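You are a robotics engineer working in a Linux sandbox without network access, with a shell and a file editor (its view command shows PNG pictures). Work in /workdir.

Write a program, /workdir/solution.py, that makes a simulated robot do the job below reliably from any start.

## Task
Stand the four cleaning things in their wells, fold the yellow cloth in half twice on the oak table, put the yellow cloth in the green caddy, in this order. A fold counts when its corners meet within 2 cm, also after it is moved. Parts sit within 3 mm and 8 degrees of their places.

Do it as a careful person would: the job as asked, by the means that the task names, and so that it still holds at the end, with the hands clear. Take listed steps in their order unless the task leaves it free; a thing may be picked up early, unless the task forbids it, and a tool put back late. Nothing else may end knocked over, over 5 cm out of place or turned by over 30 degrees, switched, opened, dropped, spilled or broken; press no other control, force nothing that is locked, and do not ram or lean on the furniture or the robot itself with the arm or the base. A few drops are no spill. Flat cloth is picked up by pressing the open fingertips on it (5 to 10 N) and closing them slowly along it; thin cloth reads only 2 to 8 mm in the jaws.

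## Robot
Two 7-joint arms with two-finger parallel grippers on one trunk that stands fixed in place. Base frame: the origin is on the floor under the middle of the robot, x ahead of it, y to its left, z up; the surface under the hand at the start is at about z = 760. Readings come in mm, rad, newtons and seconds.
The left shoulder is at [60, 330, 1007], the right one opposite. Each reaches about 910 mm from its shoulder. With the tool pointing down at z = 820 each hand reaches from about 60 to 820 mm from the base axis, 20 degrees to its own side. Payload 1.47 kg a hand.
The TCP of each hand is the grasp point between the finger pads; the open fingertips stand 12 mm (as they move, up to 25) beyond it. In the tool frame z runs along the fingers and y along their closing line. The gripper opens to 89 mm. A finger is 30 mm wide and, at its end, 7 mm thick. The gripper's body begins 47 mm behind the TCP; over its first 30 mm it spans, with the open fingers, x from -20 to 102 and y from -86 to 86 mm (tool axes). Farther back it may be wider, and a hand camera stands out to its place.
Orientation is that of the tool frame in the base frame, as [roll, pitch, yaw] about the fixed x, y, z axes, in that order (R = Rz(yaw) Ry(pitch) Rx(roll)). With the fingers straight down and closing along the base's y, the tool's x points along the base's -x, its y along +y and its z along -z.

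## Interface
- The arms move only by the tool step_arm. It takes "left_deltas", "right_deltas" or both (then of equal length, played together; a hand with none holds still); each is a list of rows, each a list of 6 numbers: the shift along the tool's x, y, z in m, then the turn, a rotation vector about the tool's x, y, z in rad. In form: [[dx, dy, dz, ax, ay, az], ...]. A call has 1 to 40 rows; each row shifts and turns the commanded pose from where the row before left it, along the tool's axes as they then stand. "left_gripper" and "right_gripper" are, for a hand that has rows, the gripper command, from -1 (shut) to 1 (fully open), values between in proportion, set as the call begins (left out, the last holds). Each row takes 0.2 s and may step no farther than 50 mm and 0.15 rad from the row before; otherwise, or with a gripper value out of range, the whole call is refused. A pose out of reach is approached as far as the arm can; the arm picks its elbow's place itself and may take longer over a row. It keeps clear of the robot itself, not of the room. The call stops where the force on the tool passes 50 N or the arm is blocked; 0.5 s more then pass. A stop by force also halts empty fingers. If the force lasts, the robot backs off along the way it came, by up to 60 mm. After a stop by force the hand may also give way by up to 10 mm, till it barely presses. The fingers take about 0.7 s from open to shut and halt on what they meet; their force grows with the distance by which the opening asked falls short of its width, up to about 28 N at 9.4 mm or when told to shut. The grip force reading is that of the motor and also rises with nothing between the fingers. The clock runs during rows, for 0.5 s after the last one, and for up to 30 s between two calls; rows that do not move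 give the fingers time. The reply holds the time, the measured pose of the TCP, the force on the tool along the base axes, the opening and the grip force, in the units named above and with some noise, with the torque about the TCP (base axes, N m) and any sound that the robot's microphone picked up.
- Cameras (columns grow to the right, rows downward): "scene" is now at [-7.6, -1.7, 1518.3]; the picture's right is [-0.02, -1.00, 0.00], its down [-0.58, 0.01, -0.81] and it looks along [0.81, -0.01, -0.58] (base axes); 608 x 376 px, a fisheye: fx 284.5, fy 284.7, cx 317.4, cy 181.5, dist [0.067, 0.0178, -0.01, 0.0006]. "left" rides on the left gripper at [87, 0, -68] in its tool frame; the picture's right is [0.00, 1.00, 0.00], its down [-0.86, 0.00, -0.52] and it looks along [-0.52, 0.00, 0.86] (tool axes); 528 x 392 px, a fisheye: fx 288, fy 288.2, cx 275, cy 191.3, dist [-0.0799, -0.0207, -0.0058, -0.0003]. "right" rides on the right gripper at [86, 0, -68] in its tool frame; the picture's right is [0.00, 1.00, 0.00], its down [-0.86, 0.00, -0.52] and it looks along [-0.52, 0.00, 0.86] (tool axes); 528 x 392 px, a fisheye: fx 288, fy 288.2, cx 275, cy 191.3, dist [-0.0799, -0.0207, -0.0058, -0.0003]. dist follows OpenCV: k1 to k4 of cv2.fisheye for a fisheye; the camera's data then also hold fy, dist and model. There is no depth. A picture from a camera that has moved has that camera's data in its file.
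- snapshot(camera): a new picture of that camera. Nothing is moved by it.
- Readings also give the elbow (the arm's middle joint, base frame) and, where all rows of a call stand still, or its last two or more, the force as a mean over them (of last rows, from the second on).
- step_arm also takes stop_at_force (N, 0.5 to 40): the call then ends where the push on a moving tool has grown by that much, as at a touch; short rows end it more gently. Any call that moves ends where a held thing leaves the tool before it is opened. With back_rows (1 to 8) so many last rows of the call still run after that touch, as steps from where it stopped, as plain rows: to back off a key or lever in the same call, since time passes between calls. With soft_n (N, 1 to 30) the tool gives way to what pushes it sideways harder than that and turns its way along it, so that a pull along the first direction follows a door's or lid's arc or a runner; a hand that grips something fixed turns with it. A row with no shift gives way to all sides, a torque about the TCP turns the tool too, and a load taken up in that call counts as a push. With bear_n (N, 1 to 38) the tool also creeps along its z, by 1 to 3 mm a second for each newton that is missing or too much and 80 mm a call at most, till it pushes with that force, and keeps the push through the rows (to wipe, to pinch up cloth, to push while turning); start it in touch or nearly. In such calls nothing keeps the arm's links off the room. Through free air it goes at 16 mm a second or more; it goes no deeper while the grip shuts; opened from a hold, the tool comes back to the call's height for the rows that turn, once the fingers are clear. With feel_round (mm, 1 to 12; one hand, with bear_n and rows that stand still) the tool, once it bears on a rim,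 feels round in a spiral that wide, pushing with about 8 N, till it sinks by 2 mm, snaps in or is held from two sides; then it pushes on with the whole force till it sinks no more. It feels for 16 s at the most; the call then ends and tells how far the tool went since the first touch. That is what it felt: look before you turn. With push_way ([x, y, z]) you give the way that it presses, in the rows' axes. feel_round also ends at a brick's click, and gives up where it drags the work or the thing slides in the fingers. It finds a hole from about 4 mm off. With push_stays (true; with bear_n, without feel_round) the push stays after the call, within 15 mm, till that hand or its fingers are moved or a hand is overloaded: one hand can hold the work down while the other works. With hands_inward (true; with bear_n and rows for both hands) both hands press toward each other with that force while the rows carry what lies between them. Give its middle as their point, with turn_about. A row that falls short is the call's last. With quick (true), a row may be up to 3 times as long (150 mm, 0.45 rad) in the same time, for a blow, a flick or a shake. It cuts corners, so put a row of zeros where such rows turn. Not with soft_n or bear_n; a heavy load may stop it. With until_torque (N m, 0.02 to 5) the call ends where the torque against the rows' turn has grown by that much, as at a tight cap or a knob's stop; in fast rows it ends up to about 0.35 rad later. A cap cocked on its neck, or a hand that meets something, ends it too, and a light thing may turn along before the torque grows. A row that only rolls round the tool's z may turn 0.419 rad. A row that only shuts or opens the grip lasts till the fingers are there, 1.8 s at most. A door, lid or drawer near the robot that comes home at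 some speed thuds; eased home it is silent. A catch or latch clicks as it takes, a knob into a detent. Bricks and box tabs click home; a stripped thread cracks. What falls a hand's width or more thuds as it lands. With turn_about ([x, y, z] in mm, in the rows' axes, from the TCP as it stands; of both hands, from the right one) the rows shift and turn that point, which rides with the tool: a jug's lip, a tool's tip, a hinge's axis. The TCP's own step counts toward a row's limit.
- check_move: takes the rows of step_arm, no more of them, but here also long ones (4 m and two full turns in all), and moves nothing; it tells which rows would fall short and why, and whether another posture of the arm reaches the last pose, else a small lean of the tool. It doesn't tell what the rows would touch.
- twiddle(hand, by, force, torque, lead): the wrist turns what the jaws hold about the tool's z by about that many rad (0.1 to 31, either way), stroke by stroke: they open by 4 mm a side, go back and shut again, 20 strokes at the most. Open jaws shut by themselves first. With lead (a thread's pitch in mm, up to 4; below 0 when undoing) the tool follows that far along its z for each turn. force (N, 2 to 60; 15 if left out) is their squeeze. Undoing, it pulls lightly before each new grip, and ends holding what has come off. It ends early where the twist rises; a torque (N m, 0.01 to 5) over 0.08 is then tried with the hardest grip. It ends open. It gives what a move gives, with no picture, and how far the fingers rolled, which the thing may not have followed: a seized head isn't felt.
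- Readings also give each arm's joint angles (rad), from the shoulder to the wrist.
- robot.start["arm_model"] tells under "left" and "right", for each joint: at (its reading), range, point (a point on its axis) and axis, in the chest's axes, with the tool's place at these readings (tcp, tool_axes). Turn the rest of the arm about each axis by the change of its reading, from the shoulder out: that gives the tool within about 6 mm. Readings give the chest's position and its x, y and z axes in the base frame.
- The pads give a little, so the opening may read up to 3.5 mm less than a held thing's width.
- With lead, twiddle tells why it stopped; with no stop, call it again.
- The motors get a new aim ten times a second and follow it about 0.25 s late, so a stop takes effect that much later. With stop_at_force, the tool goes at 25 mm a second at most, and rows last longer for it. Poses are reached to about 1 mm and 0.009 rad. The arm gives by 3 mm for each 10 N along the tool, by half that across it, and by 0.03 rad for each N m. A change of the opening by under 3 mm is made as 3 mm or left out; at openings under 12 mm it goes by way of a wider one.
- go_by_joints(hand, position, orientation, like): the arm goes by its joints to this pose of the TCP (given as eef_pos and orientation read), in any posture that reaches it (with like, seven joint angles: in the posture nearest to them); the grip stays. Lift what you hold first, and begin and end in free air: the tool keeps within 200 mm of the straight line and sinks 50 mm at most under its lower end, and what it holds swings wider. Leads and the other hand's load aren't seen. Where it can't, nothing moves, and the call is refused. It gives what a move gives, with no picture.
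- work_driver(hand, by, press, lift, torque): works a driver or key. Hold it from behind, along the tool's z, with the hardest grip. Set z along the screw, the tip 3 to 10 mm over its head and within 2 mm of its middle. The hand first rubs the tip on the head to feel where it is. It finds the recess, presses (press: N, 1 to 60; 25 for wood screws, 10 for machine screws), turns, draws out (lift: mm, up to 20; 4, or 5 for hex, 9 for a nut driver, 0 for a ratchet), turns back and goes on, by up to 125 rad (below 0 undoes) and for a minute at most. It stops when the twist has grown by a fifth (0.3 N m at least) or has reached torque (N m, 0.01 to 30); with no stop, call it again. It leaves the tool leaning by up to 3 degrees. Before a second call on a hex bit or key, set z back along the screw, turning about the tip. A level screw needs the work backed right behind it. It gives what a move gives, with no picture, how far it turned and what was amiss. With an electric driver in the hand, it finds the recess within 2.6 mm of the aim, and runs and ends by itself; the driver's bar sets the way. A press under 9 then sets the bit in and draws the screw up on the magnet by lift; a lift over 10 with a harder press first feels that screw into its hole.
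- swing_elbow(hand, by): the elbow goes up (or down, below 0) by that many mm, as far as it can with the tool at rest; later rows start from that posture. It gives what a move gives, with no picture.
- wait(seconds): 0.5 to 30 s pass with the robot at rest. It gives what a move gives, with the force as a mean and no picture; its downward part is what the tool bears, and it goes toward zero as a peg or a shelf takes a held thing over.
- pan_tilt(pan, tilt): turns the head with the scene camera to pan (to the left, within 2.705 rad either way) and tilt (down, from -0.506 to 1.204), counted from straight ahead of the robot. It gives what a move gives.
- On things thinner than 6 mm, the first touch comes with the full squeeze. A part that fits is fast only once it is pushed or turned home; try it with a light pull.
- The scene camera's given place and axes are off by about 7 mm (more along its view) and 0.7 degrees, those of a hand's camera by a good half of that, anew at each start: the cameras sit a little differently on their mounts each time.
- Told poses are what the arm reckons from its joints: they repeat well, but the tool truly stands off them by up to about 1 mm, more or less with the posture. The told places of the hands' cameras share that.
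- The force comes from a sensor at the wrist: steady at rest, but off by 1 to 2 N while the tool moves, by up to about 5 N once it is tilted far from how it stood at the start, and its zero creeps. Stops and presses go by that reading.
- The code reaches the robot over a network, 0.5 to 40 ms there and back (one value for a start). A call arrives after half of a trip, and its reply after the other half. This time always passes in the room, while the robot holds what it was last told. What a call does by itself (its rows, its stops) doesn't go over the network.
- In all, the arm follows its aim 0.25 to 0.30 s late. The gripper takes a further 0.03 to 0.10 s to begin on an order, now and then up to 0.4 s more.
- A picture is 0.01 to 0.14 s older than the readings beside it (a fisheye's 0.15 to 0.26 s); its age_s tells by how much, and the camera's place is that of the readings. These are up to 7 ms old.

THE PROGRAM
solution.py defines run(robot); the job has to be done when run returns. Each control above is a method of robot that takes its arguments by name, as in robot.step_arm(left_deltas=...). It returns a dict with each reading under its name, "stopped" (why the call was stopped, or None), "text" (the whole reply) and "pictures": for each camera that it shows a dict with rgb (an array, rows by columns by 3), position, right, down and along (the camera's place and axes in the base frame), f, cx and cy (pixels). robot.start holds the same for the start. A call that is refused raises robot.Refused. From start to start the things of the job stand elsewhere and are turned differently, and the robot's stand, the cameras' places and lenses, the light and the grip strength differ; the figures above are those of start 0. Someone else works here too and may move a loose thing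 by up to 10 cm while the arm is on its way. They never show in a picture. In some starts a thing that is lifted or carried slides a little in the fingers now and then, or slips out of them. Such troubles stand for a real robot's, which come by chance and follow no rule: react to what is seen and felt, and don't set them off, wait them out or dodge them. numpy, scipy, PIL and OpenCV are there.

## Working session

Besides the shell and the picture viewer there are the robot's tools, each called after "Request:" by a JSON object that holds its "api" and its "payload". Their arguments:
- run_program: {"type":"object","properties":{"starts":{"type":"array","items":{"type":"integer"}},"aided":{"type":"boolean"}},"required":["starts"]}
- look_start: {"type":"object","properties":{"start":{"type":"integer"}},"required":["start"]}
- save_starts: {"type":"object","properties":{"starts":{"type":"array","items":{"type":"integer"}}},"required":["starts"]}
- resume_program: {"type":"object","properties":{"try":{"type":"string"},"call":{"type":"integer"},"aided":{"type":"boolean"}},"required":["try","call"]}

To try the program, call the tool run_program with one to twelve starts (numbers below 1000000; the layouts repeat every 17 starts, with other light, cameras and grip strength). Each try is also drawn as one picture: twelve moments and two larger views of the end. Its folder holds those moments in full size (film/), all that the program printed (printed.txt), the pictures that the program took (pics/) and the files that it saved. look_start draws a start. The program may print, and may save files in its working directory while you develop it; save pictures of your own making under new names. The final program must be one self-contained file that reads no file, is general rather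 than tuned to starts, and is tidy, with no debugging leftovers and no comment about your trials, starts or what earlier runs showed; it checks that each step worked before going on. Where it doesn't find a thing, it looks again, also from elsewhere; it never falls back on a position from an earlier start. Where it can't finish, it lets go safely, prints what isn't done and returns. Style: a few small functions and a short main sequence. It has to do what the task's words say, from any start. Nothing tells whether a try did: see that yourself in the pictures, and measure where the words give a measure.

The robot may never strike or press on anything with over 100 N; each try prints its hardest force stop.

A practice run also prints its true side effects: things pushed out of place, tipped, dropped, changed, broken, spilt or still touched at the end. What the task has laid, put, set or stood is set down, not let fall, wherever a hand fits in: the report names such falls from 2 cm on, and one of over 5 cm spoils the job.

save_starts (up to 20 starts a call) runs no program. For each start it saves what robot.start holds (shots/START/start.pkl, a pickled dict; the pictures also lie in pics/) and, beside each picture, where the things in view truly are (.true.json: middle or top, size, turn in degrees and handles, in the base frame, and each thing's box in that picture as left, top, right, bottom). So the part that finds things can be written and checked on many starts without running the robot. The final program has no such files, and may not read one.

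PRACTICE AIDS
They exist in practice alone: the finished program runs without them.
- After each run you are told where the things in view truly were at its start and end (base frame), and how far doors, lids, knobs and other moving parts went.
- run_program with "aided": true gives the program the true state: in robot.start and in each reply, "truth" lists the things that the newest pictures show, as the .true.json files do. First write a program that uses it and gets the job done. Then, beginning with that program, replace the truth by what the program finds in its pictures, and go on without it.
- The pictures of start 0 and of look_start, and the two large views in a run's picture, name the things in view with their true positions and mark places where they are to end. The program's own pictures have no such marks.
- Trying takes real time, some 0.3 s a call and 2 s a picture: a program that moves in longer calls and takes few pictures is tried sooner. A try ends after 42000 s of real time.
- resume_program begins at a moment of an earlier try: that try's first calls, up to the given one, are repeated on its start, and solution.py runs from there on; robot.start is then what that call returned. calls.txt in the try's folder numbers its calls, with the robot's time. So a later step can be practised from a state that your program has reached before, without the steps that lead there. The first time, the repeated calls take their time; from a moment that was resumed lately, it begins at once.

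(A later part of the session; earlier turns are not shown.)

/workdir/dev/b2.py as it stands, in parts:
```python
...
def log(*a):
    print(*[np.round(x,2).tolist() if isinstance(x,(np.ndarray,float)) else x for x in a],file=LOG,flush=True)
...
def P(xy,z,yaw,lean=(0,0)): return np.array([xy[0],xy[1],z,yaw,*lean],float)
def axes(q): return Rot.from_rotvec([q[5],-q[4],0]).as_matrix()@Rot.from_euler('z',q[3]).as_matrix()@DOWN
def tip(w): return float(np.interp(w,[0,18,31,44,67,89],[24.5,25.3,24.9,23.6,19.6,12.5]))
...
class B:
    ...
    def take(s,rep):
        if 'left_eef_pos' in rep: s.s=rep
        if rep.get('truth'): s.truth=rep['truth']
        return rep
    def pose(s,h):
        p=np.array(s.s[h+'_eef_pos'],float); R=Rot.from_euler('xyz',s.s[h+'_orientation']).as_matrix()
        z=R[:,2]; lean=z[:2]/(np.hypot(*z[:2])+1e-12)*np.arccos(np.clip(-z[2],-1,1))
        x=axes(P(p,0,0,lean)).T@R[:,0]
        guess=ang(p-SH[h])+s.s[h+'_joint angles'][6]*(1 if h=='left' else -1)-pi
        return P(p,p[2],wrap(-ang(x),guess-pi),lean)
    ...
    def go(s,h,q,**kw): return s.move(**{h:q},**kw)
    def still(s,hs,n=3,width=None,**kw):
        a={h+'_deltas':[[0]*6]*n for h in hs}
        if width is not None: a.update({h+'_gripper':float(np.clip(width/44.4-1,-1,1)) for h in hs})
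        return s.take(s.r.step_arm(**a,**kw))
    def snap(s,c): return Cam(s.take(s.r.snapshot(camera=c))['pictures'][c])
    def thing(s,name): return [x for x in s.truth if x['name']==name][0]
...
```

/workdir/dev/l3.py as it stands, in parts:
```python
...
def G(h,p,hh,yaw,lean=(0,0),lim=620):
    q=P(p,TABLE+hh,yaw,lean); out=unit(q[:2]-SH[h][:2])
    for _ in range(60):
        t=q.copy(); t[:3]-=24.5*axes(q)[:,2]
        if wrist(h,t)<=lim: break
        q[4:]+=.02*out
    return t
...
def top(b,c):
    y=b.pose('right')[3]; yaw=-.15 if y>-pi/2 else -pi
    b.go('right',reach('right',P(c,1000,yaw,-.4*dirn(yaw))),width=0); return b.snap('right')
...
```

```bash
cd /workdir; cat dev/b2.py dev/cam.py dev/l3.py dev/e11.py dev/wrap.py
```

```text
import numpy as np, cv2, pickle, time
from scipy.spatial.transform import Rotation as Rot
pi=np.pi
DOWN=np.diag([-1.,1,-1]); TABLE=760.
SH={'left':np.array([60.,330,1007]),'right':np.array([60.,-330,1007])}
LOG=open('log.txt','w')
def log(*a):
    print(*[np.round(x,2).tolist() if isinstance(x,(np.ndarray,float)) else x for x in a],file=LOG,flush=True)
def unit(v): return np.asarray(v,float)/np.linalg.norm(v)
def ang(v): return np.arctan2(v[1],v[0])
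def dirn(a): return np.array([np.cos(a),np.sin(a)])
def wrap(a,lo=-pi,per=2*pi): return (a-lo)%per+lo
def P(xy,z,yaw,lean=(0,0)): return np.array([xy[0],xy[1],z,yaw,*lean],float)
def axes(q): return Rot.from_rotvec([q[5],-q[4],0]).as_matrix()@Rot.from_euler('z',q[3]).as_matrix()@DOWN
def tip(w): return float(np.interp(w,[0,18,31,44,67,89],[24.5,25.3,24.9,23.6,19.6,12.5]))
def fit_yaw(h,xy,yaw,per=2*pi):
    az=ang(np.array(xy[:2])-SH[h][:2]); return wrap(yaw,az-2*pi,per)
class B:
    def __init__(s,robot):
        s.r=robot; s.s=robot.start; s.t0=time.time(); s.truth=robot.start.get('truth')
    def take(s,rep):
        if 'left_eef_pos' in rep: s.s=rep
        if rep.get('truth'): s.truth=rep['truth']
        return rep
    def pose(s,h):
        p=np.array(s.s[h+'_eef_pos'],float); R=Rot.from_euler('xyz',s.s[h+'_orientation']).as_matrix()
        z=R[:,2]; lean=z[:2]/(np.hypot(*z[:2])+1e-12)*np.arccos(np.clip(-z[2],-1,1))
        x=axes(P(p,0,0,lean)).T@R[:,0]
        guess=ang(p-SH[h])+s.s[h+'_joint angles'][6]*(1 if h=='left' else -1)-pi
        return P(p,p[2],wrap(-ang(x),guess-pi),lean)
    def rows(s,Q):
        return [[*map(float,axes(a).T@(b[:3]-a[:3])/1000),*map(float,Rot.from_matrix(axes(a).T@axes(b)).as_rotvec())] for a,b in zip(Q,Q[1:])]
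    def move(s,step=45,width=None,**kw):
        ways={h:[s.pose(h),*np.atleast_2d(kw.pop(h))] for h in('left','right') if h in kw}
        full={h:[w[0]] for h,w in ways.items()}
        for k in range(len(next(iter(ways.values())))-1):
            n=max(1,*[int(np.ceil(max(np.linalg.norm((w[k+1]-w[k])[:3])/step,np.linalg.norm((w[k+1]-w[k])[3:])/0.135))) for w in ways.values()])
            for h,w in ways.items(): full[h]+=list(np.linspace(w[k],w[k+1],n+1)[1:])
        rows={h:s.rows(f) for h,f in full.items()}
        for i in range(0,len(next(iter(rows.values()))),40):
            a={h+'_deltas':r[i:i+40] for h,r in rows.items()}
            if width is not None: a.update({h+'_gripper':float(np.clip(width/44.4-1,-1,1)) for h in rows})
            rep=s.take(s.r.step_arm(**a,**kw))
            if rep['stopped']:
                if 'as much as was asked' not in rep['stopped']: log('STOPPED',rep['stopped'][:200])
                break
        else:
            for h,w in ways.items():
                e=s.pose(h)-w[-1]
                if np.linalg.norm(e[:3])>6 or np.linalg.norm(e[3:])>.05: log('SHORT',h,e,rep['text'][:150] if not rep['text'].startswith('t:') else '')
        return rep
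    def go(s,h,q,**kw): return s.move(**{h:q},**kw)
    def still(s,hs,n=3,width=None,**kw):
        a={h+'_deltas':[[0]*6]*n for h in hs}
        if width is not None: a.update({h+'_gripper':float(np.clip(width/44.4-1,-1,1)) for h in hs})
        return s.take(s.r.step_arm(**a,**kw))
    def snap(s,c): return Cam(s.take(s.r.snapshot(camera=c))['pictures'][c])
    def thing(s,name): return [x for x in s.truth if x['name']==name][0]
    def show(s,tag='',*hs):
        log(tag,'t',s.s['t'],'wall',round(time.time()-s.t0),*[f"{h[0]} {s.s[h+'_eef_pos']} F{s.s[h+'_contact_force']} w{s.s[h+'_grip_width']} g{s.s[h+'_gripper_force']}" for h in hs or('left','right')])
    def oc(s,tag=''):
        c=s.thing('yellow cloth'); log('   cloth',tag,np.array(c['own_corners']).astype(int).tolist(),c['lies_open'],c['top_z']); return np.array(c['own_corners'])
    def pinch(s,h,q,w=55,f=7):
        s.go(h,P(q,TABLE+tip(w)+10,q[3],q[4:]),width=w)
        s.go(h,P(q,TABLE+tip(w)-8,q[3],q[4:]),stop_at_force=3,step=4)
        s.still([h],2,bear_n=f); s.still([h],2,bear_n=f,width=0)
        q=s.pose(h); q[2]+=10; s.take(s.r.step_arm(**{h+'_deltas':[[0,0,-.01,0,0,0]],h+'_gripper':-1.})); s.show('held',h)
def cmask(im):
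    f=cv2.GaussianBlur(im,(0,0),1).astype(float)+2
    return (f[...,1]/f[...,0]>.64)&(f[...,1]/f[...,0]<1.1)&(f[...,2]/f[...,1]<.68)&(f[...,0]>30)
def bisect(cam,p,r=25):
    m=cmask(cam.ortho(p[0]-40,p[0]+40,p[1]-40,p[1]+40,761))
    I,J=np.nonzero(m); v=np.stack([40-I,40-J],1); v=v[np.linalg.norm(v,axis=1)<r].mean(0)
    return unit(v)
def wrist(h,q):
    z=axes(q)[:,2]; w=q[:3]-247*z-SH[h]; a=w@z
    return np.hypot(a,np.linalg.norm(w-a*z)-76)
def reach(h,q,lim=620):
    q=q.copy(); out=unit(q[:2]-SH[h][:2])
    for _ in range(60):
        if wrist(h,q)<=lim: break
        q[4:]+=.02*out
    return q
def azim(h,p): return ang(np.asarray(p[:2])-SH[h][:2])
def front_edge(cam,y):
    f=cv2.GaussianBlur(cam.ortho(250,500,y-100,y+100,TABLE),(0,0),1).astype(float)+2
    m=((f[...,1]/f[...,0]<.6)&(f[...,2]/f[...,1]<.55)).mean(1)
    return 500-np.nonzero(m>.5)[0].max()
def caddy_right(b):
    t=b.thing('green caddy'); a=np.radians(t['yaw'])
    return t['centre'][1]-126*abs(np.sin(a))-96*abs(np.cos(a))
CENT=np.array([[586.0, -190.0], [640.0, -189.0], [547.0, -363.0], [502.0, -245.0], [473.0, -270.0], [547.0, -99.0], [468.0, -270.0], [598.0, -306.0], [684.0, -161.0], [632.0, -227.0], [577.0, -186.0], [594.0, -161.0], [608.0, -329.0], [590.0, -317.0], [550.0, -303.0], [579.0, -235.0], [564.0, -162.0]])
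def which(b): return int(np.argmin(np.linalg.norm(CENT-b.thing('yellow cloth')['centre'][:2],axis=1)))
def look(b,c,z=1000):
    y=b.pose('right')[3]
    yaw=-.15 if y>-pi/2 else -pi
    q=P(c,z,yaw,-.4*dirn(yaw))
    b.go('right',reach('right',q)); return b.snap('right')
def pair(m,s,h,yl=-pi/2,yr=-1.5*pi,a=pi/2):
    m=np.array(m,float)
    return dict(left=reach('left',P(m+s/2*dirn(a),TABLE+25+h,yl)),right=reach('right',P(m-s/2*dirn(a),TABLE+25+h,yr)))
def seq(*ps): return {h:[p[h] for p in ps] for h in ps[0]}
import numpy as np, cv2, json
class Cam:
    def __init__(s,d):
        s.rgb=d['rgb']; s.p=np.array(d['position'],float)
        M=np.column_stack([d['right'],d['down'],d['along']]); u,_,v=np.linalg.svd(M); s.R=u@v
        s.f=np.array([d['f'],d['fy']]); s.c=np.array([d['cx'],d['cy']]); s.k=np.array(d['dist'])
    def bend(s,t):
        q=t*t; return t*(1+q*(s.k[0]+q*(s.k[1]+q*(s.k[2]+q*s.k[3]))))
    def px(s,P):
        v=(np.asarray(P,float)-s.p)@s.R; r=np.hypot(v[...,0],v[...,1])+1e-9; t=np.arctan2(r,v[...,2])
        return v[...,:2]*(np.where(t<1.3,s.bend(t),9)/r)[...,None]*s.f+s.c
    def ray(s,uv):
        w=(np.asarray(uv,float)-s.c)/s.f; r=np.hypot(w[...,0],w[...,1])+1e-9
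        T=np.linspace(0,1.3,600); t=np.interp(r,s.bend(T),T)
        return np.concatenate([w*(np.sin(t)/r)[...,None],np.cos(t)[...,None]],-1)@s.R.T
    def at(s,uv,z):
        d=s.ray(uv); return s.p+d*((z-s.p[2])/d[...,2])[...,None]
    def ortho(s,x0,x1,y0,y1,z,res=1.):
        X,Y=np.meshgrid(np.arange(x1,x0,-res),np.arange(y1,y0,-res),indexing='ij')
        uv=s.px(np.stack([X,Y,0*X+z],-1)).astype(np.float32)
        return cv2.remap(s.rgb,uv[...,0],uv[...,1],cv2.INTER_CUBIC)
def load(f):
    d=json.load(open(f[:-4]+'.json')); d['rgb']=cv2.imread(f)[...,::-1].copy(); return Cam(d)
def grid(im,x1,y1,res,step=50):
    im=im.copy()
    for x in np.arange(np.floor(x1/step)*step,x1-im.shape[0]*res,-step):
        r=int(round((x1-x)/res)); im[r:r+1,::4]=255; cv2.putText(im,str(int(x)),(0,r),0,.4,(255,255,255))
    for y in np.arange(np.floor(y1/step)*step,y1-im.shape[1]*res,-step):
        c=int(round((y1-y)/res)); im[::4,c:c+1]=255; cv2.putText(im,str(int(y)),(c,10),0,.4,(255,255,255))
    return im
def wr(f,im): cv2.imwrite(f,np.ascontiguousarray(im[...,::-1]))
class Fail(Exception): pass
def G(h,p,hh,yaw,lean=(0,0),lim=620):
    q=P(p,TABLE+hh,yaw,lean); out=unit(q[:2]-SH[h][:2])
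    for _ in range(60):
        t=q.copy(); t[:3]-=24.5*axes(q)[:,2]
        if wrist(h,t)<=lim: break
        q[4:]+=.02*out
    return t
def pinch2(b,h,p,yaw,w,f=7,lean=0):
    ax=dirn(yaw); ax*=np.sign(ax@(p-SH[h][:2])); a=lean
    while wrist(h,G(h,p,20,yaw,a*ax,999))>642 and a<.5: a+=.02
    if a: p=p+12*ax*min(1,a/.15); log(' lean',a)
    g=lambda hh:G(h,p,hh+15*np.sin(a)+tip(w)-24.5,yaw,a*ax,999)
    b.go(h,reach(h,g(70),642),width=w); b.go(h,g(14))
    if np.linalg.norm((b.pose(h)-g(14))[:3])>5: raise Fail('not there')
    b.go(h,g(-8),stop_at_force=2,step=4); z=b.pose(h)[2]
    b.still([h],2,bear_n=f); t=b.s['t']; b.still([h],2,bear_n=f,width=0); t=b.s['t']-t
    b.take(b.r.step_arm(**{h+'_deltas':[[*map(float,axes(g(0)).T@[0,0,.012]),0,0,0]]}))
    log(' held',h,'open',w,'z',z,'dt',t,'w',b.s[h+'_grip_width'],'g',b.s[h+'_gripper_force'])
    if b.s[h+'_grip_width']>1.2: return p
    b.still([h],1,width=30); b.go(h,reach(h,g(70),642))
def mv(b,*ps,**kw):
    r=b.move(**seq(*ps),**kw)
    if r['stopped']: raise Fail('stopped')
    for h in ps[-1]:
        if np.linalg.norm((b.pose(h)-ps[-1][h])[:3])>12: raise Fail('short')
def top(b,c):
    y=b.pose('right')[3]; yaw=-.15 if y>-pi/2 else -pi
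    b.go('right',reach('right',P(c,1000,yaw,-.4*dirn(yaw))),width=0); return b.snap('right')
def gaps(b,tag):
    o=b.oc(tag); log('   gaps 03 12 01 23 max',[round(float(np.linalg.norm(o[i]-o[j]))) for i,j in((0,3),(1,2),(0,1),(2,3))],round(float(np.linalg.norm(o[:,None]-o,axis=2).max())),'t',b.s['t']); return o
def edge(cam,p,d,r=60):
    s=np.arange(-r,r,.5); m=cmask(cam.ortho(p[0]-r,p[0]+r,p[1]-r,p[1]+r,762)); m=cv2.morphologyEx(m.astype(np.uint8),cv2.MORPH_OPEN,np.ones((9,9)))
    v=np.clip((r-s[:,None]*d).astype(int),0,2*r-1); k=m[v[:,0],v[:,1]]
    return p+d*s[np.nonzero(k)[0].max()]
YL=YR=-1.5*pi
def corner(b,h,k,cam):
    for w in(52,62,72):
        o=b.oc()
        try: d=bisect(cam,o[k]); assert np.isfinite(d).all()
        except Exception: d=unit((np.array(b.thing('yellow cloth')['centre'])-o[k])[:2])
        yaw=wrap(ang(d)+pi,-2.5*pi) if h=='left' else wrap(ang(d),-2*pi) if k==3 else max(wrap(ang(d),-2.5*pi),azim(h,o[k])-2*pi+.15)
        p=pinch2(b,h,o[k][:2]+(w/2-10)*d,yaw,w)
        if p is not None: return p,yaw
    raise Fail('corner')
def letgo(b,hs=SH):
    b.still(hs,1,width=30); b.move(**{h:reach(h,b.pose(h)+np.r_[-40*axes(b.pose(h))[:,2],0,0,0]+[0,0,40,0,0,0]) for h in hs},step=25)
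def two(m,s,h,a=pi/2,ll=(0,0),lr=(0,0),yl=YL):
    m=np.array(m,float); return dict(left=G('left',m+s/2*dirn(a),h,yl+a-pi/2,ll),right=G('right',m-s/2*dirn(a),h,YR+a-pi/2,lr))
def spread(b):
    c=np.array(b.thing('yellow cloth')['centre']); yl=caddy_right(b)-30
    b.move(right=P(c,1000,-.1,(-.4,0)),left=P([400,200],1050,YL),width=0)
    cam=b.snap('right'); oc=b.oc(); xe=front_edge(cam,c[1]); log('xe',xe,'yl',yl)
    if np.linalg.norm(oc[3][:2]-SH['left'][:2])>706:
        p,yaw=corner(b,'right',3,cam)
        gy=min(c[1]+160,yl-25); goal=np.array([min(p[0],60+np.sqrt(680**2-(330-gy)**2)),gy]); y2=-pi/2; log('goal',goal)
        b.go('right',[P(p,850,yaw),P(goal-[0,30],840,y2),P(goal,790,y2)],step=25); letgo(b,['right'])
        cam=top(b,c+[0,40,0])
    corner(b,'right',2,cam); corner(b,'left',3,cam)
    y=min(yl-147,-200); H=290
    T=lambda x,s,h: two([xe+x,y],s,h)
    mv(b,{h:reach(h,b.pose(h)+[0,0,90,0,0,0]) for h in SH},T(60,212,H),step=30)
    s=212; f0=(b.s['right_contact_force'][1]-b.s['left_contact_force'][1])/2
    while True:
        s+=9; mv(b,T(60,s,H)); f=(b.s['right_contact_force'][1]-b.s['left_contact_force'][1])/2-f0
        if f>.6: break
        if s>320: raise Fail('slack')
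    s-=10; log('span',s,f); gaps(b,'hang')
    mv(b,*[T(x,s,h) for x,h in((-50,H),(-50,80),(60,35),(200,25),(262,6))],step=35); letgo(b)
    return xe,y,yl
def cs(b,tag):
    o=np.array(b.thing('yellow cloth')['own_corners']); log(tag,o[:,:2].astype(int).tolist(),b.s['right_eef_pos'],'F',b.s['right_contact_force'],'w',b.s['right_grip_width'],b.s['right_gripper_force'],'t',b.s['t']); return o
def drag(b,p,d,f):
    yaw=b.pose('right')[3]
    b.go('right',[G('right',p,40,yaw),G('right',p,10,yaw)],width=0); b.go('right',G('right',p,-5,yaw),stop_at_force=1,step=4); cs(b,'touch')
    b.still(['right'],2,bear_n=f); cs(b,'press %g'%f)
    b.go('right',b.pose('right')+[*d,0,0,0,0],step=5,bear_n=f); cs(b,'dragged %s'%d)
    b.go('right',b.pose('right')+[0,0,30,0,0,0]); cs(b,'up')
def run(robot):
    b=B(robot); b.snap('scene') if False else None
    b.s=b.take(robot.wait(seconds=.5)); cs(b,'start')
    b.go('right',P([600,-170],900,-pi))
    drag(b,np.array([715.,-135]),[0,12],2)
    drag(b,np.array([715.,-150]),[0,10],6)
    drag(b,np.array([725.,-205]),[12,0],2)
    top(b,[620,-170])
    h='right'; yaw=-1.5*pi
    for x,yy,f in((600,-205,7),):
        p=np.array([x,yy]); g=lambda hh:G(h,p,hh,yaw)
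        b.go(h,[g(60),g(10)],width=56); b.go(h,g(-10),stop_at_force=2,step=4); b.still([h],2,bear_n=f); cs(b,'pressed')
        for w in(48,40,32,24,14,0): b.still([h],1,bear_n=f,width=w); cs(b,'close')
        b.go(h,g(60),step=20); cs(b,'lift'); b.snap('right'); b.snap('scene')
_run=run
def run(robot):
    import traceback
    try: _run(robot)
    except Exception: log([l.strip() for l in traceback.format_exc().splitlines() if "line" in l or l[0]!=" "][-5:])
np.seterr(all='ignore'); import warnings; warnings.simplefilter('ignore')
```

Request:
{"api": "resume_program", "payload": {"try": "012_start10", "call": 60, "aided": true}}

```text
start 10: the program ran to its end; ended at 140 s after 31 calls; force stops 0; side effects: cc cloth is still touched; picture: runs/014_start10/film.png
truly, at the start (base frame, mm): green caddy middle [552.0, 147.0, 773.0], turned -91.0 degrees; screen spray middle [729.0, 434.0, 818.0], turned 142.0 degrees; alcohol bottle middle [712.0, 151.0, 805.0], turned 37.0 degrees; swab tube middle [567.0, 341.0, 804.0], turned -79.0 degrees; lens brush middle [691.0, 222.0, 805.0], turned -98.0 degrees; yellow cloth middle [577.0, -186.0, 776.0], its own corners [[580.0, -130.0, 769.0], [535.0, -189.0, 761.0], [580.0, -310.0, 761.0], [661.0, -107.0, 761.0]], 27% lying open; green caddy top [551.0, 118.0, 764.0], turned -91.0 degrees; fan tester switch middle [755.0, 8.0, 788.0], turned to -9.0 degrees (shut -9.0, open 9.0); fan tester middle [790.0, 0.0, 776.0], turned -90.0 degrees
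truly, at the end (base frame, mm): green caddy middle [552.0, 147.0, 773.0], turned -91.0 degrees; alcohol bottle middle [712.0, 151.0, 805.0], turned 37.0 degrees; swab tube middle [567.0, 341.0, 804.0], turned -79.0 degrees; lens brush middle [691.0, 222.0, 805.0], turned -98.0 degrees; yellow cloth middle [605.0, -167.0, 774.0], its own corners [[517.0, -270.0, 761.0], [705.0, -250.0, 762.0], [750.0, -210.0, 761.0], [496.0, -246.0, 764.0]], 46% lying open; green caddy top [551.0, 118.0, 764.0], turned -91.0 degrees; fan tester middle [790.0, 0.0, 776.0], turned -90.0 degrees; base cover middle [891.0, -319.0, 800.0], turned -94.0 degrees; fan tester battery middle [832.0, 0.0, 771.0], turned -90.0 degrees; power brick middle [891.0, -325.0, 780.0], turned -94.0 degrees; cross screwdriver middle [953.0, -211.0, 773.0], turned -29.0 degrees; mains connector middle [765.0, 123.0, 767.0], turned 0.0 degrees; parts dish middle [765.0, -540.0, 770.0], turned -90.0 degrees; quiet fan middle [969.0, -124.0, 765.0], turned 93.0 degrees; quiet fan rotor middle [972.0, -126.0, 765.0], turned to 0.0 degrees (shut 0.0, open 360.0); current dial middle [877.0, 73.0, 825.0], turned to -0.0 degrees (shut 0.0, open 240.0)
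truly, parts that move: fan tester switch turns from -9 (shut) to 9 (open) degrees: -9 at the start, -9 to -9 on the way, -9 at the end; current dial turns from 0 (shut) to 240 (open) degrees: -0 at the start, -0 to -0 on the way, -0 at the end; quiet fan rotor turns from 0 (shut) to 360 (open) degrees: 0 at the start, 0 to 0 on the way, 0 at the end
```

```bash
cd /workdir; cat runs/014_start10/log.txt; ls runs/014_start10/pics
```

```text
start [[445, -230], [738, -241], [756, -209], [461, -224]] [581.2, -199.3, 1000.0] F [0.0, 0.5, 0.4] w 0.0 23.1 t 108.2
touch [[445, -230], [738, -241], [756, -210], [461, -224]] [716.0, -134.7, 787.0] F [0.4, 0.3, 1.1] w 0.0 22.9 t 112.4
press 2 [[445, -230], [738, -241], [756, -210], [461, -224]] [715.2, -134.6, 786.7] F [0.8, -0.1, 1.9] w 0.0 22.5 t 113.3
dragged [0, 12] [[447, -233], [741, -230], [758, -198], [463, -226]] [714.9, -123.1, 786.9] F [0.4, -0.6, 3.1] w 0.0 22.6 t 114.4
up [[447, -233], [741, -231], [758, -199], [463, -226]] [715.0, -122.0, 816.5] F [-0.1, 0.3, 0.4] w 0.0 22.3 t 115.3
touch [[447, -233], [741, -231], [758, -199], [463, -226]] [715.2, -149.7, 786.9] F [0.0, 0.2, 1.0] w 0.0 22.6 t 117.6
press 6 [[447, -233], [741, -231], [758, -199], [463, -226]] [715.6, -149.6, 786.5] F [-0.9, 0.0, 4.1] w 0.0 22.9 t 118.5
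dragged [0, 10] [[451, -236], [743, -222], [759, -190], [466, -228]] [716.1, -140.8, 786.6] F [0.6, -1.4, 5.6] w 0.0 23.2 t 119.4
up [[451, -236], [743, -222], [760, -190], [466, -228]] [714.5, -139.7, 812.6] F [0.4, 0.2, 0.2] w 0.0 22.8 t 120.3
touch [[451, -236], [744, -222], [760, -189], [466, -228]] [725.5, -204.6, 786.8] F [0.4, 0.0, 0.8] w 0.0 22.4 t 122.8
press 2 [[451, -236], [744, -222], [760, -189], [466, -228]] [725.6, -204.6, 786.6] F [0.3, 0.2, 2.0] w 0.0 22.4 t 123.8
dragged [12, 0] [[462, -242], [755, -222], [770, -190], [477, -233]] [736.6, -205.2, 786.5] F [-0.9, 0.3, 3.1] w 0.0 22.2 t 124.9
up [[462, -242], [754, -222], [770, -190], [477, -233]] [736.9, -204.8, 815.9] F [0.2, 0.3, 0.4] w 0.0 23.3 t 125.8
pressed [[463, -242], [754, -222], [770, -190], [477, -233]] [600.4, -204.8, 783.6] F [0.3, 0.1, 5.1] w 56.9 0.9 t 133.3
close [[469, -245], [750, -225], [767, -193], [483, -236]] [600.4, -204.7, 785.0] F [-1.2, 0.1, 9.3] w 47.5 2.3 t 134.2
close [[477, -249], [744, -229], [762, -199], [491, -239]] [601.0, -204.7, 786.2] F [-0.7, 0.2, 9.0] w 36.5 1.6 t 135.1
close [[482, -252], [740, -232], [759, -202], [495, -242]] [601.0, -204.5, 786.7] F [-0.7, 0.5, 8.3] w 30.0 1.7 t 136.0
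close [[490, -257], [734, -236], [754, -206], [503, -246]] [601.3, -204.8, 787.0] F [-0.2, 0.1, 7.8] w 20.9 1.4 t 137.0
close [[497, -261], [732, -237], [753, -207], [504, -246]] [601.2, -204.7, 787.0] F [1.4, 0.9, 6.7] w 12.7 5.7 t 137.9
close [[498, -261], [731, -237], [753, -208], [504, -246]] [601.3, -204.9, 787.0] F [1.7, 0.9, 6.3] w 11.5 25.9 t 138.8
lift [[517, -270], [705, -250], [750, -210], [496, -246]] [598.1, -204.4, 840.7] F [0.1, 0.1, 0.0] w 11.3 24.6 t 139.9
077_scene.json
077_scene.png
099_right.json
099_right.png
111_right.json
111_right.png
112_scene.json
112_scene.png
```

View /workdir/runs/014_start10/film.png

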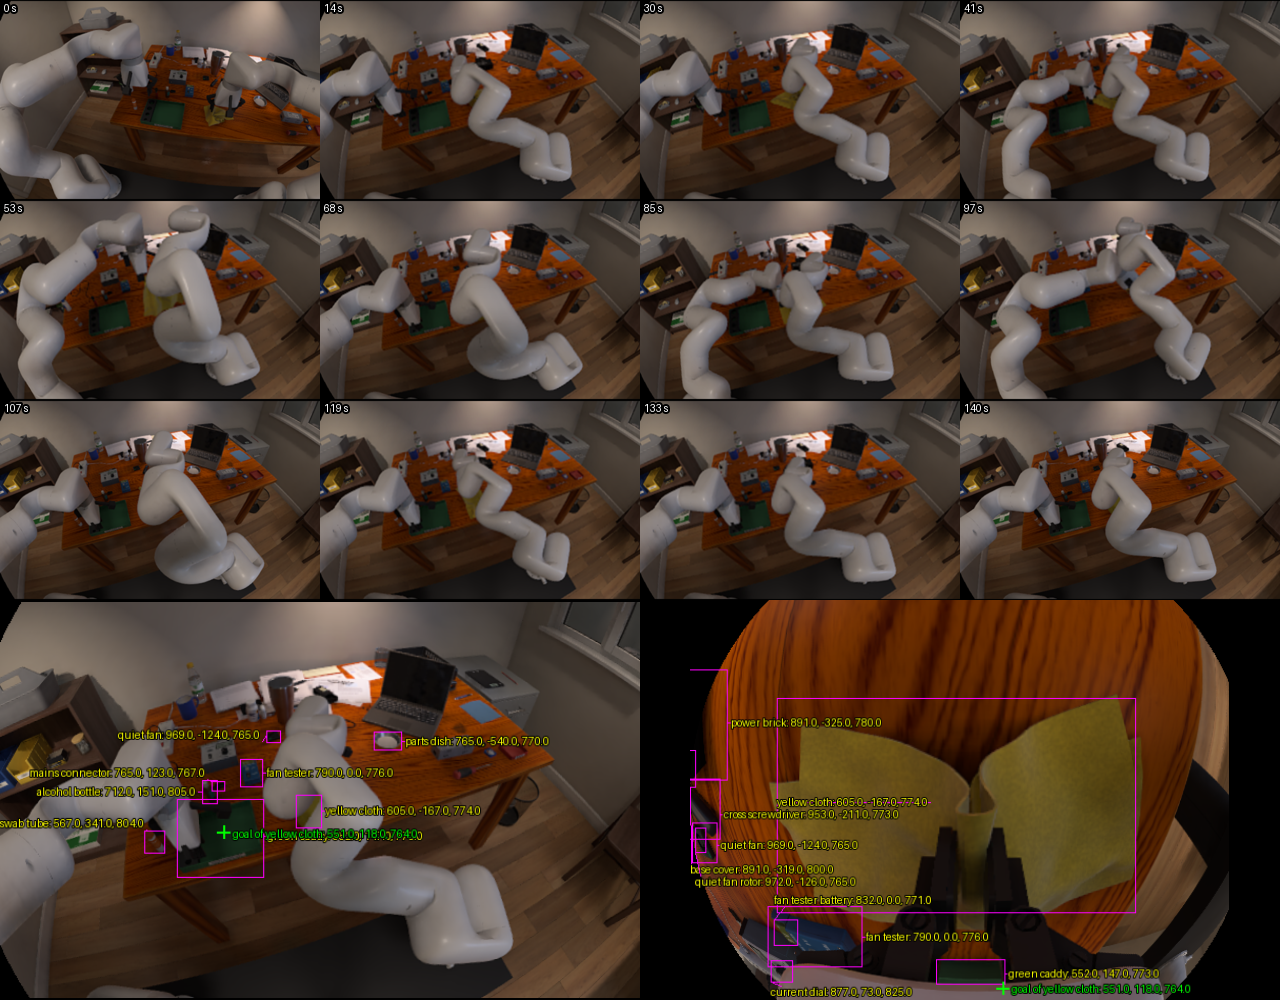

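```bash
cd /workdir; pip list 2>/dev/null | head -40; which gcc g++ cc clang
cat > dev/e12.py <<'E'
def cs(b,tag,h='right'):
    o=np.array(b.thing('yellow cloth')['own_corners']); T=axes(b.pose(h)).T@b.s[h+'_torque']
    log(tag,o[:,:2].astype(int).tolist(),'z',b.s[h+'_eef_pos'][2],'F',b.s[h+'_contact_force'][2],'T',T[:2],'lean',b.pose(h)[4:]*1000,'w',b.s[h+'_grip_width'],b.s[h+'_gripper_force'],'t',b.s['t'],'wall',round(time.time()-b.t0)); return o
def rowcall(b,h,rows,width=None,**kw):
    a={h+'_deltas':[list(map(float,r)) for r in rows]}
    if width is not None: a[h+'_gripper']=float(np.clip(width/44.4-1,-1,1))
    return b.take(b.r.step_arm(**a,**kw))
def tq(b,h): return (axes(b.pose(h)).T@b.s[h+'_torque'])[0]
def test(b,p,yaw,w,f,level,h='right'):
    log('--- test',p,yaw,w,f,level)
    g=lambda hh:G(h,p,hh+tip(w)-24.5,yaw)
    b.go(h,[g(40),g(10)],width=w); t0=tq(b,h); cs(b,'above'); b.go(h,g(-10),stop_at_force=2,step=4); b.still([h],2,bear_n=f); cs(b,'pressed')
    for i in range(level):
        t=tq(b,h)-t0
        if abs(t)<.03: break
        rowcall(b,h,[[0,0,0,.06*t,0,0],[0]*6,[0]*6],bear_n=f); cs(b,'level')
    b.still([h],2,bear_n=f,width=0); cs(b,'shut')
    b.go(h,g(50),step=20); cs(b,'lift'); b.snap(h)
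    b.go(h,g(8),step=20); b.go(h,g(-10),stop_at_force=2,step=4); b.still([h],1,bear_n=f); cs(b,'down')
    for ww in(w/2,w): b.still([h],2,bear_n=f,width=ww); cs(b,'open')
    b.go(h,g(40),step=20); cs(b,'up')
def run(robot):
    b=B(robot); b.s=b.take(robot.wait(seconds=.5)); cs(b,'start')
    b.go('right',P([600,-170],900,-1.5*pi))
    test(b,np.array([600,-190]),-1.5*pi,56,8,4)
    test(b,np.array([610,-190]),-1.5*pi,66,10,4)
    test(b,np.array([510,-190]),-1.5*pi,56,14,4)
    test(b,np.array([700,-185]),-1.5*pi,56,8,4)
    top(b,[600,-170])
E
cat dev/b2.py dev/cam.py dev/l3.py dev/e12.py dev/wrap.py > solution.py
```

```text
which: no gcc in (/usr/local/sbin:/usr/local/bin:/usr/sbin:/usr/bin:/sbin:/bin)
which: no g++ in (/usr/local/sbin:/usr/local/bin:/usr/sbin:/usr/bin:/sbin:/bin)
which: no cc in (/usr/local/sbin:/usr/local/bin:/usr/sbin:/usr/bin:/sbin:/bin)
which: no clang in (/usr/local/sbin:/usr/local/bin:/usr/sbin:/usr/bin:/sbin:/bin)
```

Request:
{"api": "resume_program", "payload": {"try": "012_start10", "call": 60, "aided": true}}

```text
start 10: the program ran to its end; ended at 179 s after 61 calls; force stops 0; side effects: none; picture: runs/015_start10/film.png
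truly, at the start (base frame, mm): green caddy middle [552.0, 147.0, 773.0], turned -91.0 degrees; screen spray middle [729.0, 434.0, 818.0], turned 142.0 degrees; alcohol bottle middle [712.0, 151.0, 805.0], turned 37.0 degrees; swab tube middle [567.0, 341.0, 804.0], turned -79.0 degrees; lens brush middle [691.0, 222.0, 805.0], turned -98.0 degrees; yellow cloth middle [577.0, -186.0, 776.0], its own corners [[580.0, -130.0, 769.0], [535.0, -189.0, 761.0], [580.0, -310.0, 761.0], [661.0, -107.0, 761.0]], 27% lying open; green caddy top [551.0, 118.0, 764.0], turned -91.0 degrees; fan tester switch middle [755.0, 8.0, 788.0], turned to -9.0 degrees (shut -9.0, open 9.0); fan tester middle [790.0, 0.0, 776.0], turned -90.0 degrees
truly, at the end (base frame, mm): green caddy middle [552.0, 147.0, 773.0], turned -91.0 degrees; screen spray middle [729.0, 434.0, 818.0], turned 142.0 degrees; alcohol bottle middle [712.0, 151.0, 805.0], turned 37.0 degrees; swab tube middle [567.0, 341.0, 804.0], turned -79.0 degrees; lens brush middle [691.0, 222.0, 805.0], turned -98.0 degrees; yellow cloth middle [600.0, -171.0, 767.0], its own corners [[476.0, -245.0, 772.0], [706.0, -251.0, 773.0], [732.0, -226.0, 763.0], [478.0, -245.0, 767.0]], 46% lying open; oak table top [970.0, -370.0, 760.0], turned -90.0 degrees; green caddy top [551.0, 118.0, 764.0], turned -91.0 degrees; fan tester switch middle [755.0, 8.0, 788.0], turned to -9.0 degrees (shut -9.0, open 9.0); fan tester middle [790.0, 0.0, 776.0], turned -90.0 degrees; fan tester battery middle [832.0, 0.0, 771.0], turned -90.0 degrees; base cover middle [891.0, -319.0, 800.0], turned -94.0 degrees; cross screwdriver middle [953.0, -211.0, 773.0], turned -29.0 degrees; power brick middle [891.0, -325.0, 780.0], turned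 -94.0 degrees; mains connector middle [765.0, 123.0, 767.0], turned 0.0 degrees; current dial middle [877.0, 73.0, 825.0], turned to -0.0 degrees (shut 0.0, open 240.0)
truly, parts that move: fan tester switch turns from -9 (shut) to 9 (open) degrees: -9 at the start, -9 to -9 on the way, -9 at the end; current dial turns from 0 (shut) to 240 (open) degrees: -0 at the start, -0 to -0 on the way, -0 at the end; quiet fan rotor turns from 0 (shut) to 360 (open) degrees: 0 at the start, 0 to 0 on the way, 0 at the end; load switch turns from -9 (shut) to 9 (open) degrees: -9 at the start, -9 to -9 on the way, -9 at the end
```

```bash
cd /workdir; cat runs/015_start10/log.txt; ls runs/015_start10/pics
```

```text
start [[445, -230], [738, -241], [756, -209], [461, -224]] z 1000.0 F 0.4 T [-0.06, -0.04] lean [403.0, -2.89] w 0.0 23.1 t 108.2 wall 3
--- test [600, -190] -4.71 56 8 4
above [[445, -230], [738, -241], [756, -209], [461, -224]] z 791.7 F 0.2 T [-0.02, 0.01] lean [1.59, 3.0] w 56.4 0.0 t 112.6 wall 13
pressed [[447, -232], [738, -241], [756, -210], [463, -225]] z 783.6 F 7.7 T [-0.11, 0.02] lean [3.59, -7.0] w 54.0 1.8 t 115.4 wall 28
level [[447, -232], [738, -241], [756, -210], [463, -225]] z 783.6 F 8.5 T [-0.03, 0.08] lean [-0.42, -5.0] w 54.0 1.7 t 116.6 wall 34
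shut [[473, -245], [715, -249], [736, -222], [483, -235]] z 786.7 F 7.6 T [-0.02, 0.03] lean [5.59, -0.01] w 10.8 27.9 t 118.7 wall 50
lift [[474, -250], [700, -250], [736, -223], [477, -235]] z 826.1 F -0.3 T [-0.06, 0.03] lean [-11.6, -2.97] w 10.3 27.8 t 119.8 wall 57
down [[472, -251], [704, -251], [738, -222], [477, -235]] z 787.6 F 5.4 T [-0.01, 0.02] lean [5.6, 1.98] w 10.3 27.3 t 122.5 wall 79
open [[468, -250], [710, -250], [744, -220], [477, -235]] z 786.7 F 5.7 T [-0.09, 0.05] lean [-1.58, 3.01] w 27.6 0.1 t 123.7 wall 86
open [[453, -246], [727, -243], [759, -211], [465, -232]] z 783.5 F 5.7 T [-0.05, 0.03] lean [1.59, 2.0] w 55.9 0.5 t 124.8 wall 94
up [[453, -246], [727, -243], [759, -211], [465, -232]] z 817.9 F 0.0 T [-0.03, 0.03] lean [-3.59, -3.0] w 55.7 0.0 t 125.7 wall 98
--- test [610, -190] -4.71 66 10 4
above [[453, -246], [727, -243], [759, -211], [465, -232]] z 789.4 F -0.2 T [-0.03, 0.01] lean [0.41, 4.0] w 65.5 0.1 t 126.6 wall 101
pressed [[453, -246], [728, -244], [759, -211], [465, -232]] z 781.3 F 8.2 T [-0.14, 0.04] lean [1.59, -5.0] w 66.5 2.0 t 128.9 wall 116
level [[453, -246], [728, -244], [759, -211], [465, -232]] z 781.2 F 9.5 T [-0.06, 0.06] lean [-1.6, -3.0] w 66.7 2.9 t 130.0 wall 124
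shut [[486, -257], [697, -247], [731, -224], [497, -241]] z 786.4 F 9.2 T [-0.02, 0.01] lean [0.41, -2.0] w 3.6 27.6 t 133.0 wall 152
SHORT right [-2.2, 0.5, -5.97, 0.0, -0.01, 0.0] 
lift [[488, -257], [672, -250], [708, -231], [499, -242]] z 823.8 F -0.4 T [-0.03, 0.04] lean [-6.59, 1.99] w 3.6 28.0 t 134.1 wall 164
down [[480, -256], [671, -259], [712, -234], [491, -241]] z 786.9 F 5.1 T [-0.06, 0.07] lean [-0.4, -4.0] w 3.6 28.1 t 136.7 wall 195
open [[465, -253], [686, -259], [728, -233], [476, -238]] z 786.4 F 6.4 T [-0.01, 0.09] lean [3.6, -4.99] w 33.1 0.0 t 138.1 wall 204
open [[455, -249], [706, -255], [748, -224], [466, -235]] z 781.0 F 11.3 T [-0.13, 0.09] lean [5.59, -0.01] w 66.7 5.4 t 140.1 wall 217
STOPPED stopped in row 2 (right hand): the held thing left the tool; the commanded pose is now the measured one
up [[455, -249], [708, -255], [748, -223], [466, -235]] z 814.5 F -0.3 T [0.01, 0.03] lean [-1.59, 0.0] w 64.3 0.2 t 141.0 wall 222
--- test [510, -190] -4.71 56 14 4
above [[455, -249], [708, -255], [748, -223], [466, -235]] z 791.4 F -0.1 T [-0.01, 0.06] lean [-1.59, 0.0] w 56.4 0.0 t 142.3 wall 226
pressed [[456, -249], [708, -255], [748, -223], [467, -235]] z 783.6 F 14.1 T [-0.27, 0.05] lean [-3.59, 0.01] w 55.9 4.2 t 145.0 wall 244
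level [[457, -249], [708, -255], [748, -223], [468, -235]] z 783.4 F 13.1 T [-0.15, 0.07] lean [-8.58, 3.03] w 55.9 3.3 t 146.2 wall 252
level [[457, -249], [708, -255], [748, -223], [468, -234]] z 783.3 F 14.4 T [-0.05, 0.03] lean [-13.59, 0.03] w 56.4 4.1 t 147.3 wall 260
level [[457, -249], [708, -255], [748, -223], [468, -234]] z 783.3 F 14.4 T [-0.08, 0.05] lean [-13.59, 0.03] w 56.4 4.1 t 148.4 wall 268
level [[457, -249], [708, -255], [748, -223], [468, -234]] z 783.2 F 13.8 T [0.08, 0.13] lean [-17.57, 5.07] w 56.4 4.3 t 149.5 wall 276
shut [[473, -243], [708, -255], [745, -222], [481, -232]] z 786.5 F 14.1 T [0.02, 0.07] lean [-19.59, -2.0] w 11.3 27.9 t 151.6 wall 292
SHORT right [-2.4, -0.3, -7.21, -0.0, -0.01, 0.01] 
lift [[483, -242], [708, -255], [745, -222], [473, -239]] z 824.3 F 0.0 T [-0.01, 0.04] lean [-13.59, 7.0] w 10.8 28.1 t 152.8 wall 300
down [[470, -231], [708, -255], [745, -222], [463, -239]] z 786.8 F 9.6 T [-0.13, 0.08] lean [5.59, -2.0] w 10.8 27.9 t 155.4 wall 317
open [[465, -232], [708, -255], [745, -222], [462, -240]] z 786.1 F 10.7 T [-0.03, 0.07] lean [12.59, -3.03] w 28.3 0.6 t 156.6 wall 324
open [[462, -238], [708, -255], [745, -222], [465, -240]] z 781.5 F 11.1 T [-0.03, 0.03] lean [6.58, -4.01] w 57.1 3.5 t 158.2 wall 334
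STOPPED stopped in row 3 (right hand): the held thing left the tool; the commanded pose is now the measured one
up [[460, -240], [708, -255], [745, -222], [463, -240]] z 812.8 F -0.1 T [-0.02, 0.04] lean [-1.6, -2.0] w 55.2 0.0 t 159.2 wall 339
--- test [700, -185] -4.71 56 8 4
above [[460, -240], [708, -255], [745, -222], [463, -240]] z 791.4 F 0.1 T [-0.02, 0.03] lean [-1.59, 0.0] w 55.2 0.0 t 161.1 wall 343
pressed [[460, -240], [709, -256], [745, -223], [463, -240]] z 783.6 F 7.2 T [-0.16, 0.02] lean [-0.6, -2.0] w 55.7 1.1 t 163.3 wall 357
level [[460, -240], [709, -256], [745, -223], [463, -240]] z 783.6 F 7.2 T [-0.07, 0.02] lean [-5.59, 0.01] w 55.7 1.1 t 164.5 wall 364
level [[460, -240], [709, -256], [745, -223], [463, -240]] z 783.6 F 7.4 T [-0.1, 0.06] lean [-5.59, 0.01] w 55.7 1.4 t 165.6 wall 372
level [[460, -240], [709, -256], [745, -223], [463, -240]] z 783.0 F 8.3 T [-0.04, 0.07] lean [-8.58, 4.02] w 55.9 2.2 t 166.7 wall 380
shut [[472, -243], [707, -242], [723, -216], [474, -243]] z 786.5 F 8.3 T [-0.04, 0.07] lean [-10.61, 4.96] w 3.6 27.5 t 169.0 wall 407
SHORT right [-1.5, 0.3, -5.81, -0.01, -0.01, -0.0] 
lift [[476, -244], [711, -243], [708, -218], [478, -244]] z 825.7 F -0.3 T [-0.03, 0.03] lean [-8.62, -4.96] w 3.6 27.8 t 170.2 wall 420
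down [[476, -244], [706, -246], [718, -221], [478, -244]] z 786.8 F 4.4 T [-0.06, -0.01] lean [5.58, 3.02] w 3.6 27.9 t 172.9 wall 457
open [[476, -244], [705, -248], [730, -221], [478, -244]] z 786.3 F 5.7 T [-0.05, 0.02] lean [5.61, -3.98] w 28.1 0.5 t 174.1 wall 470
open [[476, -245], [706, -249], [731, -225], [478, -245]] z 783.4 F 8.3 T [-0.25, 0.06] lean [3.61, -3.99] w 56.4 1.2 t 175.4 wall 484
up [[476, -245], [706, -251], [732, -226], [478, -245]] z 816.6 F -0.5 T [-0.07, 0.04] lean [0.6, 5.0] w 55.9 0.1 t 176.3 wall 490
078_scene.json
078_scene.png
088_right.json
088_right.png
103_right.json
103_right.png
122_right.json
122_right.png
139_right.json
139_right.png
148_right.json
148_right.png
```

```bash
cd /workdir; python - <<'E'
import cv2,numpy as np
fs=['088','103','122','139']
ims=[cv2.resize(cv2.imread(f'runs/015_start10/pics/{f}_right.png')[120:392,100:450],None,fx=2,fy=2,interpolation=cv2.INTER_CUBIC) for f in fs]
im=np.vstack([np.hstack(ims[:2]),np.hstack(ims[2:])])
cv2.imwrite('v/a.png',np.clip(im*1.6,0,255).astype(np.uint8))
E
```

```text
(no output)
```

View /workdir/v/a.png

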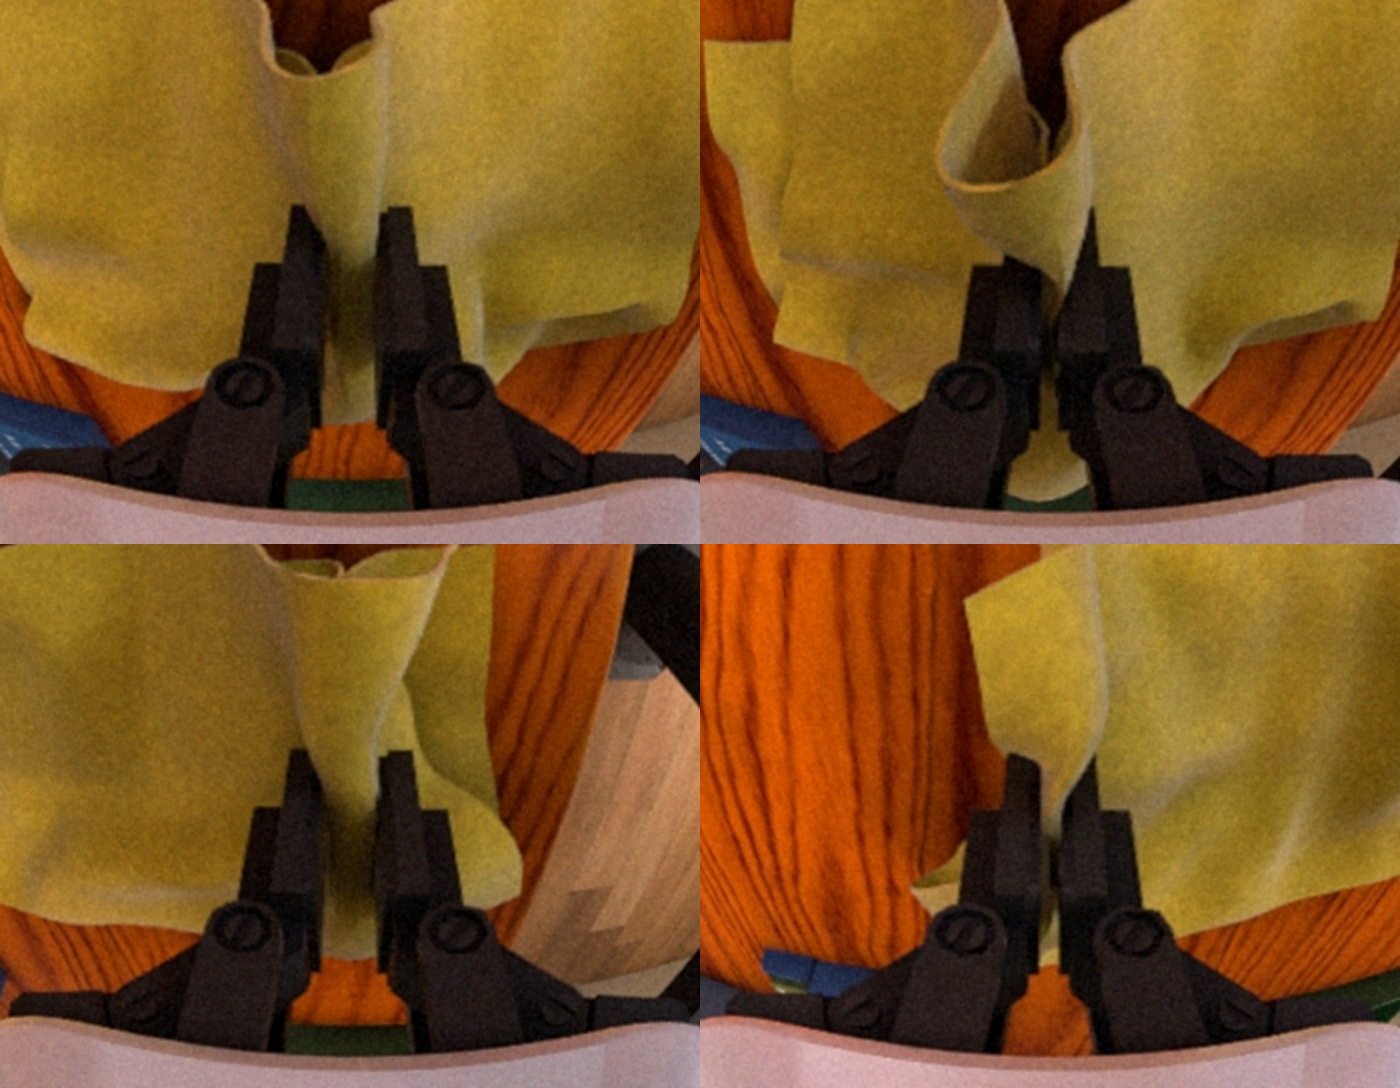

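```bash
cd /workdir
cat tops.py; ls runs; ls runs/012_start10/pics; python tops.py 012 0
```

```text
import sys,glob; sys.path.insert(0,'dev')
from cam import *
# top views (right camera high above the table) of a run, one row per start
rows=[]
n=int(sys.argv[2]); res=float(sys.argv[3]) if len(sys.argv)>3 else 1.3
for d in sorted(glob.glob(f'runs/{int(sys.argv[1]):03d}_start*')):
    ims=[]
    for f in sorted(glob.glob(d+'/pics/*right.png'))[1:]:
        c=load(f)
        if c.p[2]>1000 and c.R[2,2]<-.95:
            x,y=c.p[:2]; im=c.ortho(x-230,x+190,y-210,y+210,762,res); im=np.clip(im*1.4,0,255).astype(np.uint8)
            cv2.putText(im,d[9:]+' '+f[-13:-10],(2,12),0,.45,(255,255,255)); ims.append(im)
    ims=ims[-n:]; ims+=[0*ims[0]]*(n-len(ims)); rows.append(np.vstack(ims))
wr('v/a.png',np.hstack(rows))
002_start0
003_start0
004_start0
005_start0
005_start1
005_start10
005_start3
005_start4
005_start5
006_start0
006_start12
006_start6
007_start0
007_start12
007_start4
007_start6
008_start10
008_start4
008_start5
008_start6
009_start0
009_start10
009_start12
009_start4
009_start5
009_start6
010_start12
011_start0
011_start10
011_start12
011_start4
011_start5
011_start6
012_start0
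012_start10
012_start12
012_start4
012_start5
012_start6
013_start10
014_start10
015_start10
000_left.json
000_left.png
000_right.json
000_right.png
000_scene.json
000_scene.png
003_right.json
003_right.png
017_right.json
017_right.png
046_right.json
046_right.png
064_scene.json
064_scene.png
065_right.json
065_right.png
067_scene.json
067_scene.png
074_right.json
074_right.png
075_scene.json
075_scene.png
095_scene.json
095_scene.png
097_scene.json
097_scene.png
098_right.json
098_right.png
105_right.json
105_right.png
106_scene.json
106_scene.pngTraceback (most recent call last):
  File "/workdir/tops.py", line 14, in <module>
    wr('v/a.png',np.hstack(rows))
                 ~~~~~~~~~^^^^^^
    return _nx.concatenate(arrs, 1, dtype=dtype, casting=casting)
           ~~~~~~~~~~~~~~~^^^^^^^^^^^^^^^^^^^^^^^^^^^^^^^^^^^^^^^
ValueError: all the input array dimensions except for the concatenation axis must match exactly, but along dimension 0, the array at index 0 has size 1620 and the array at index 2 has size 1296
```

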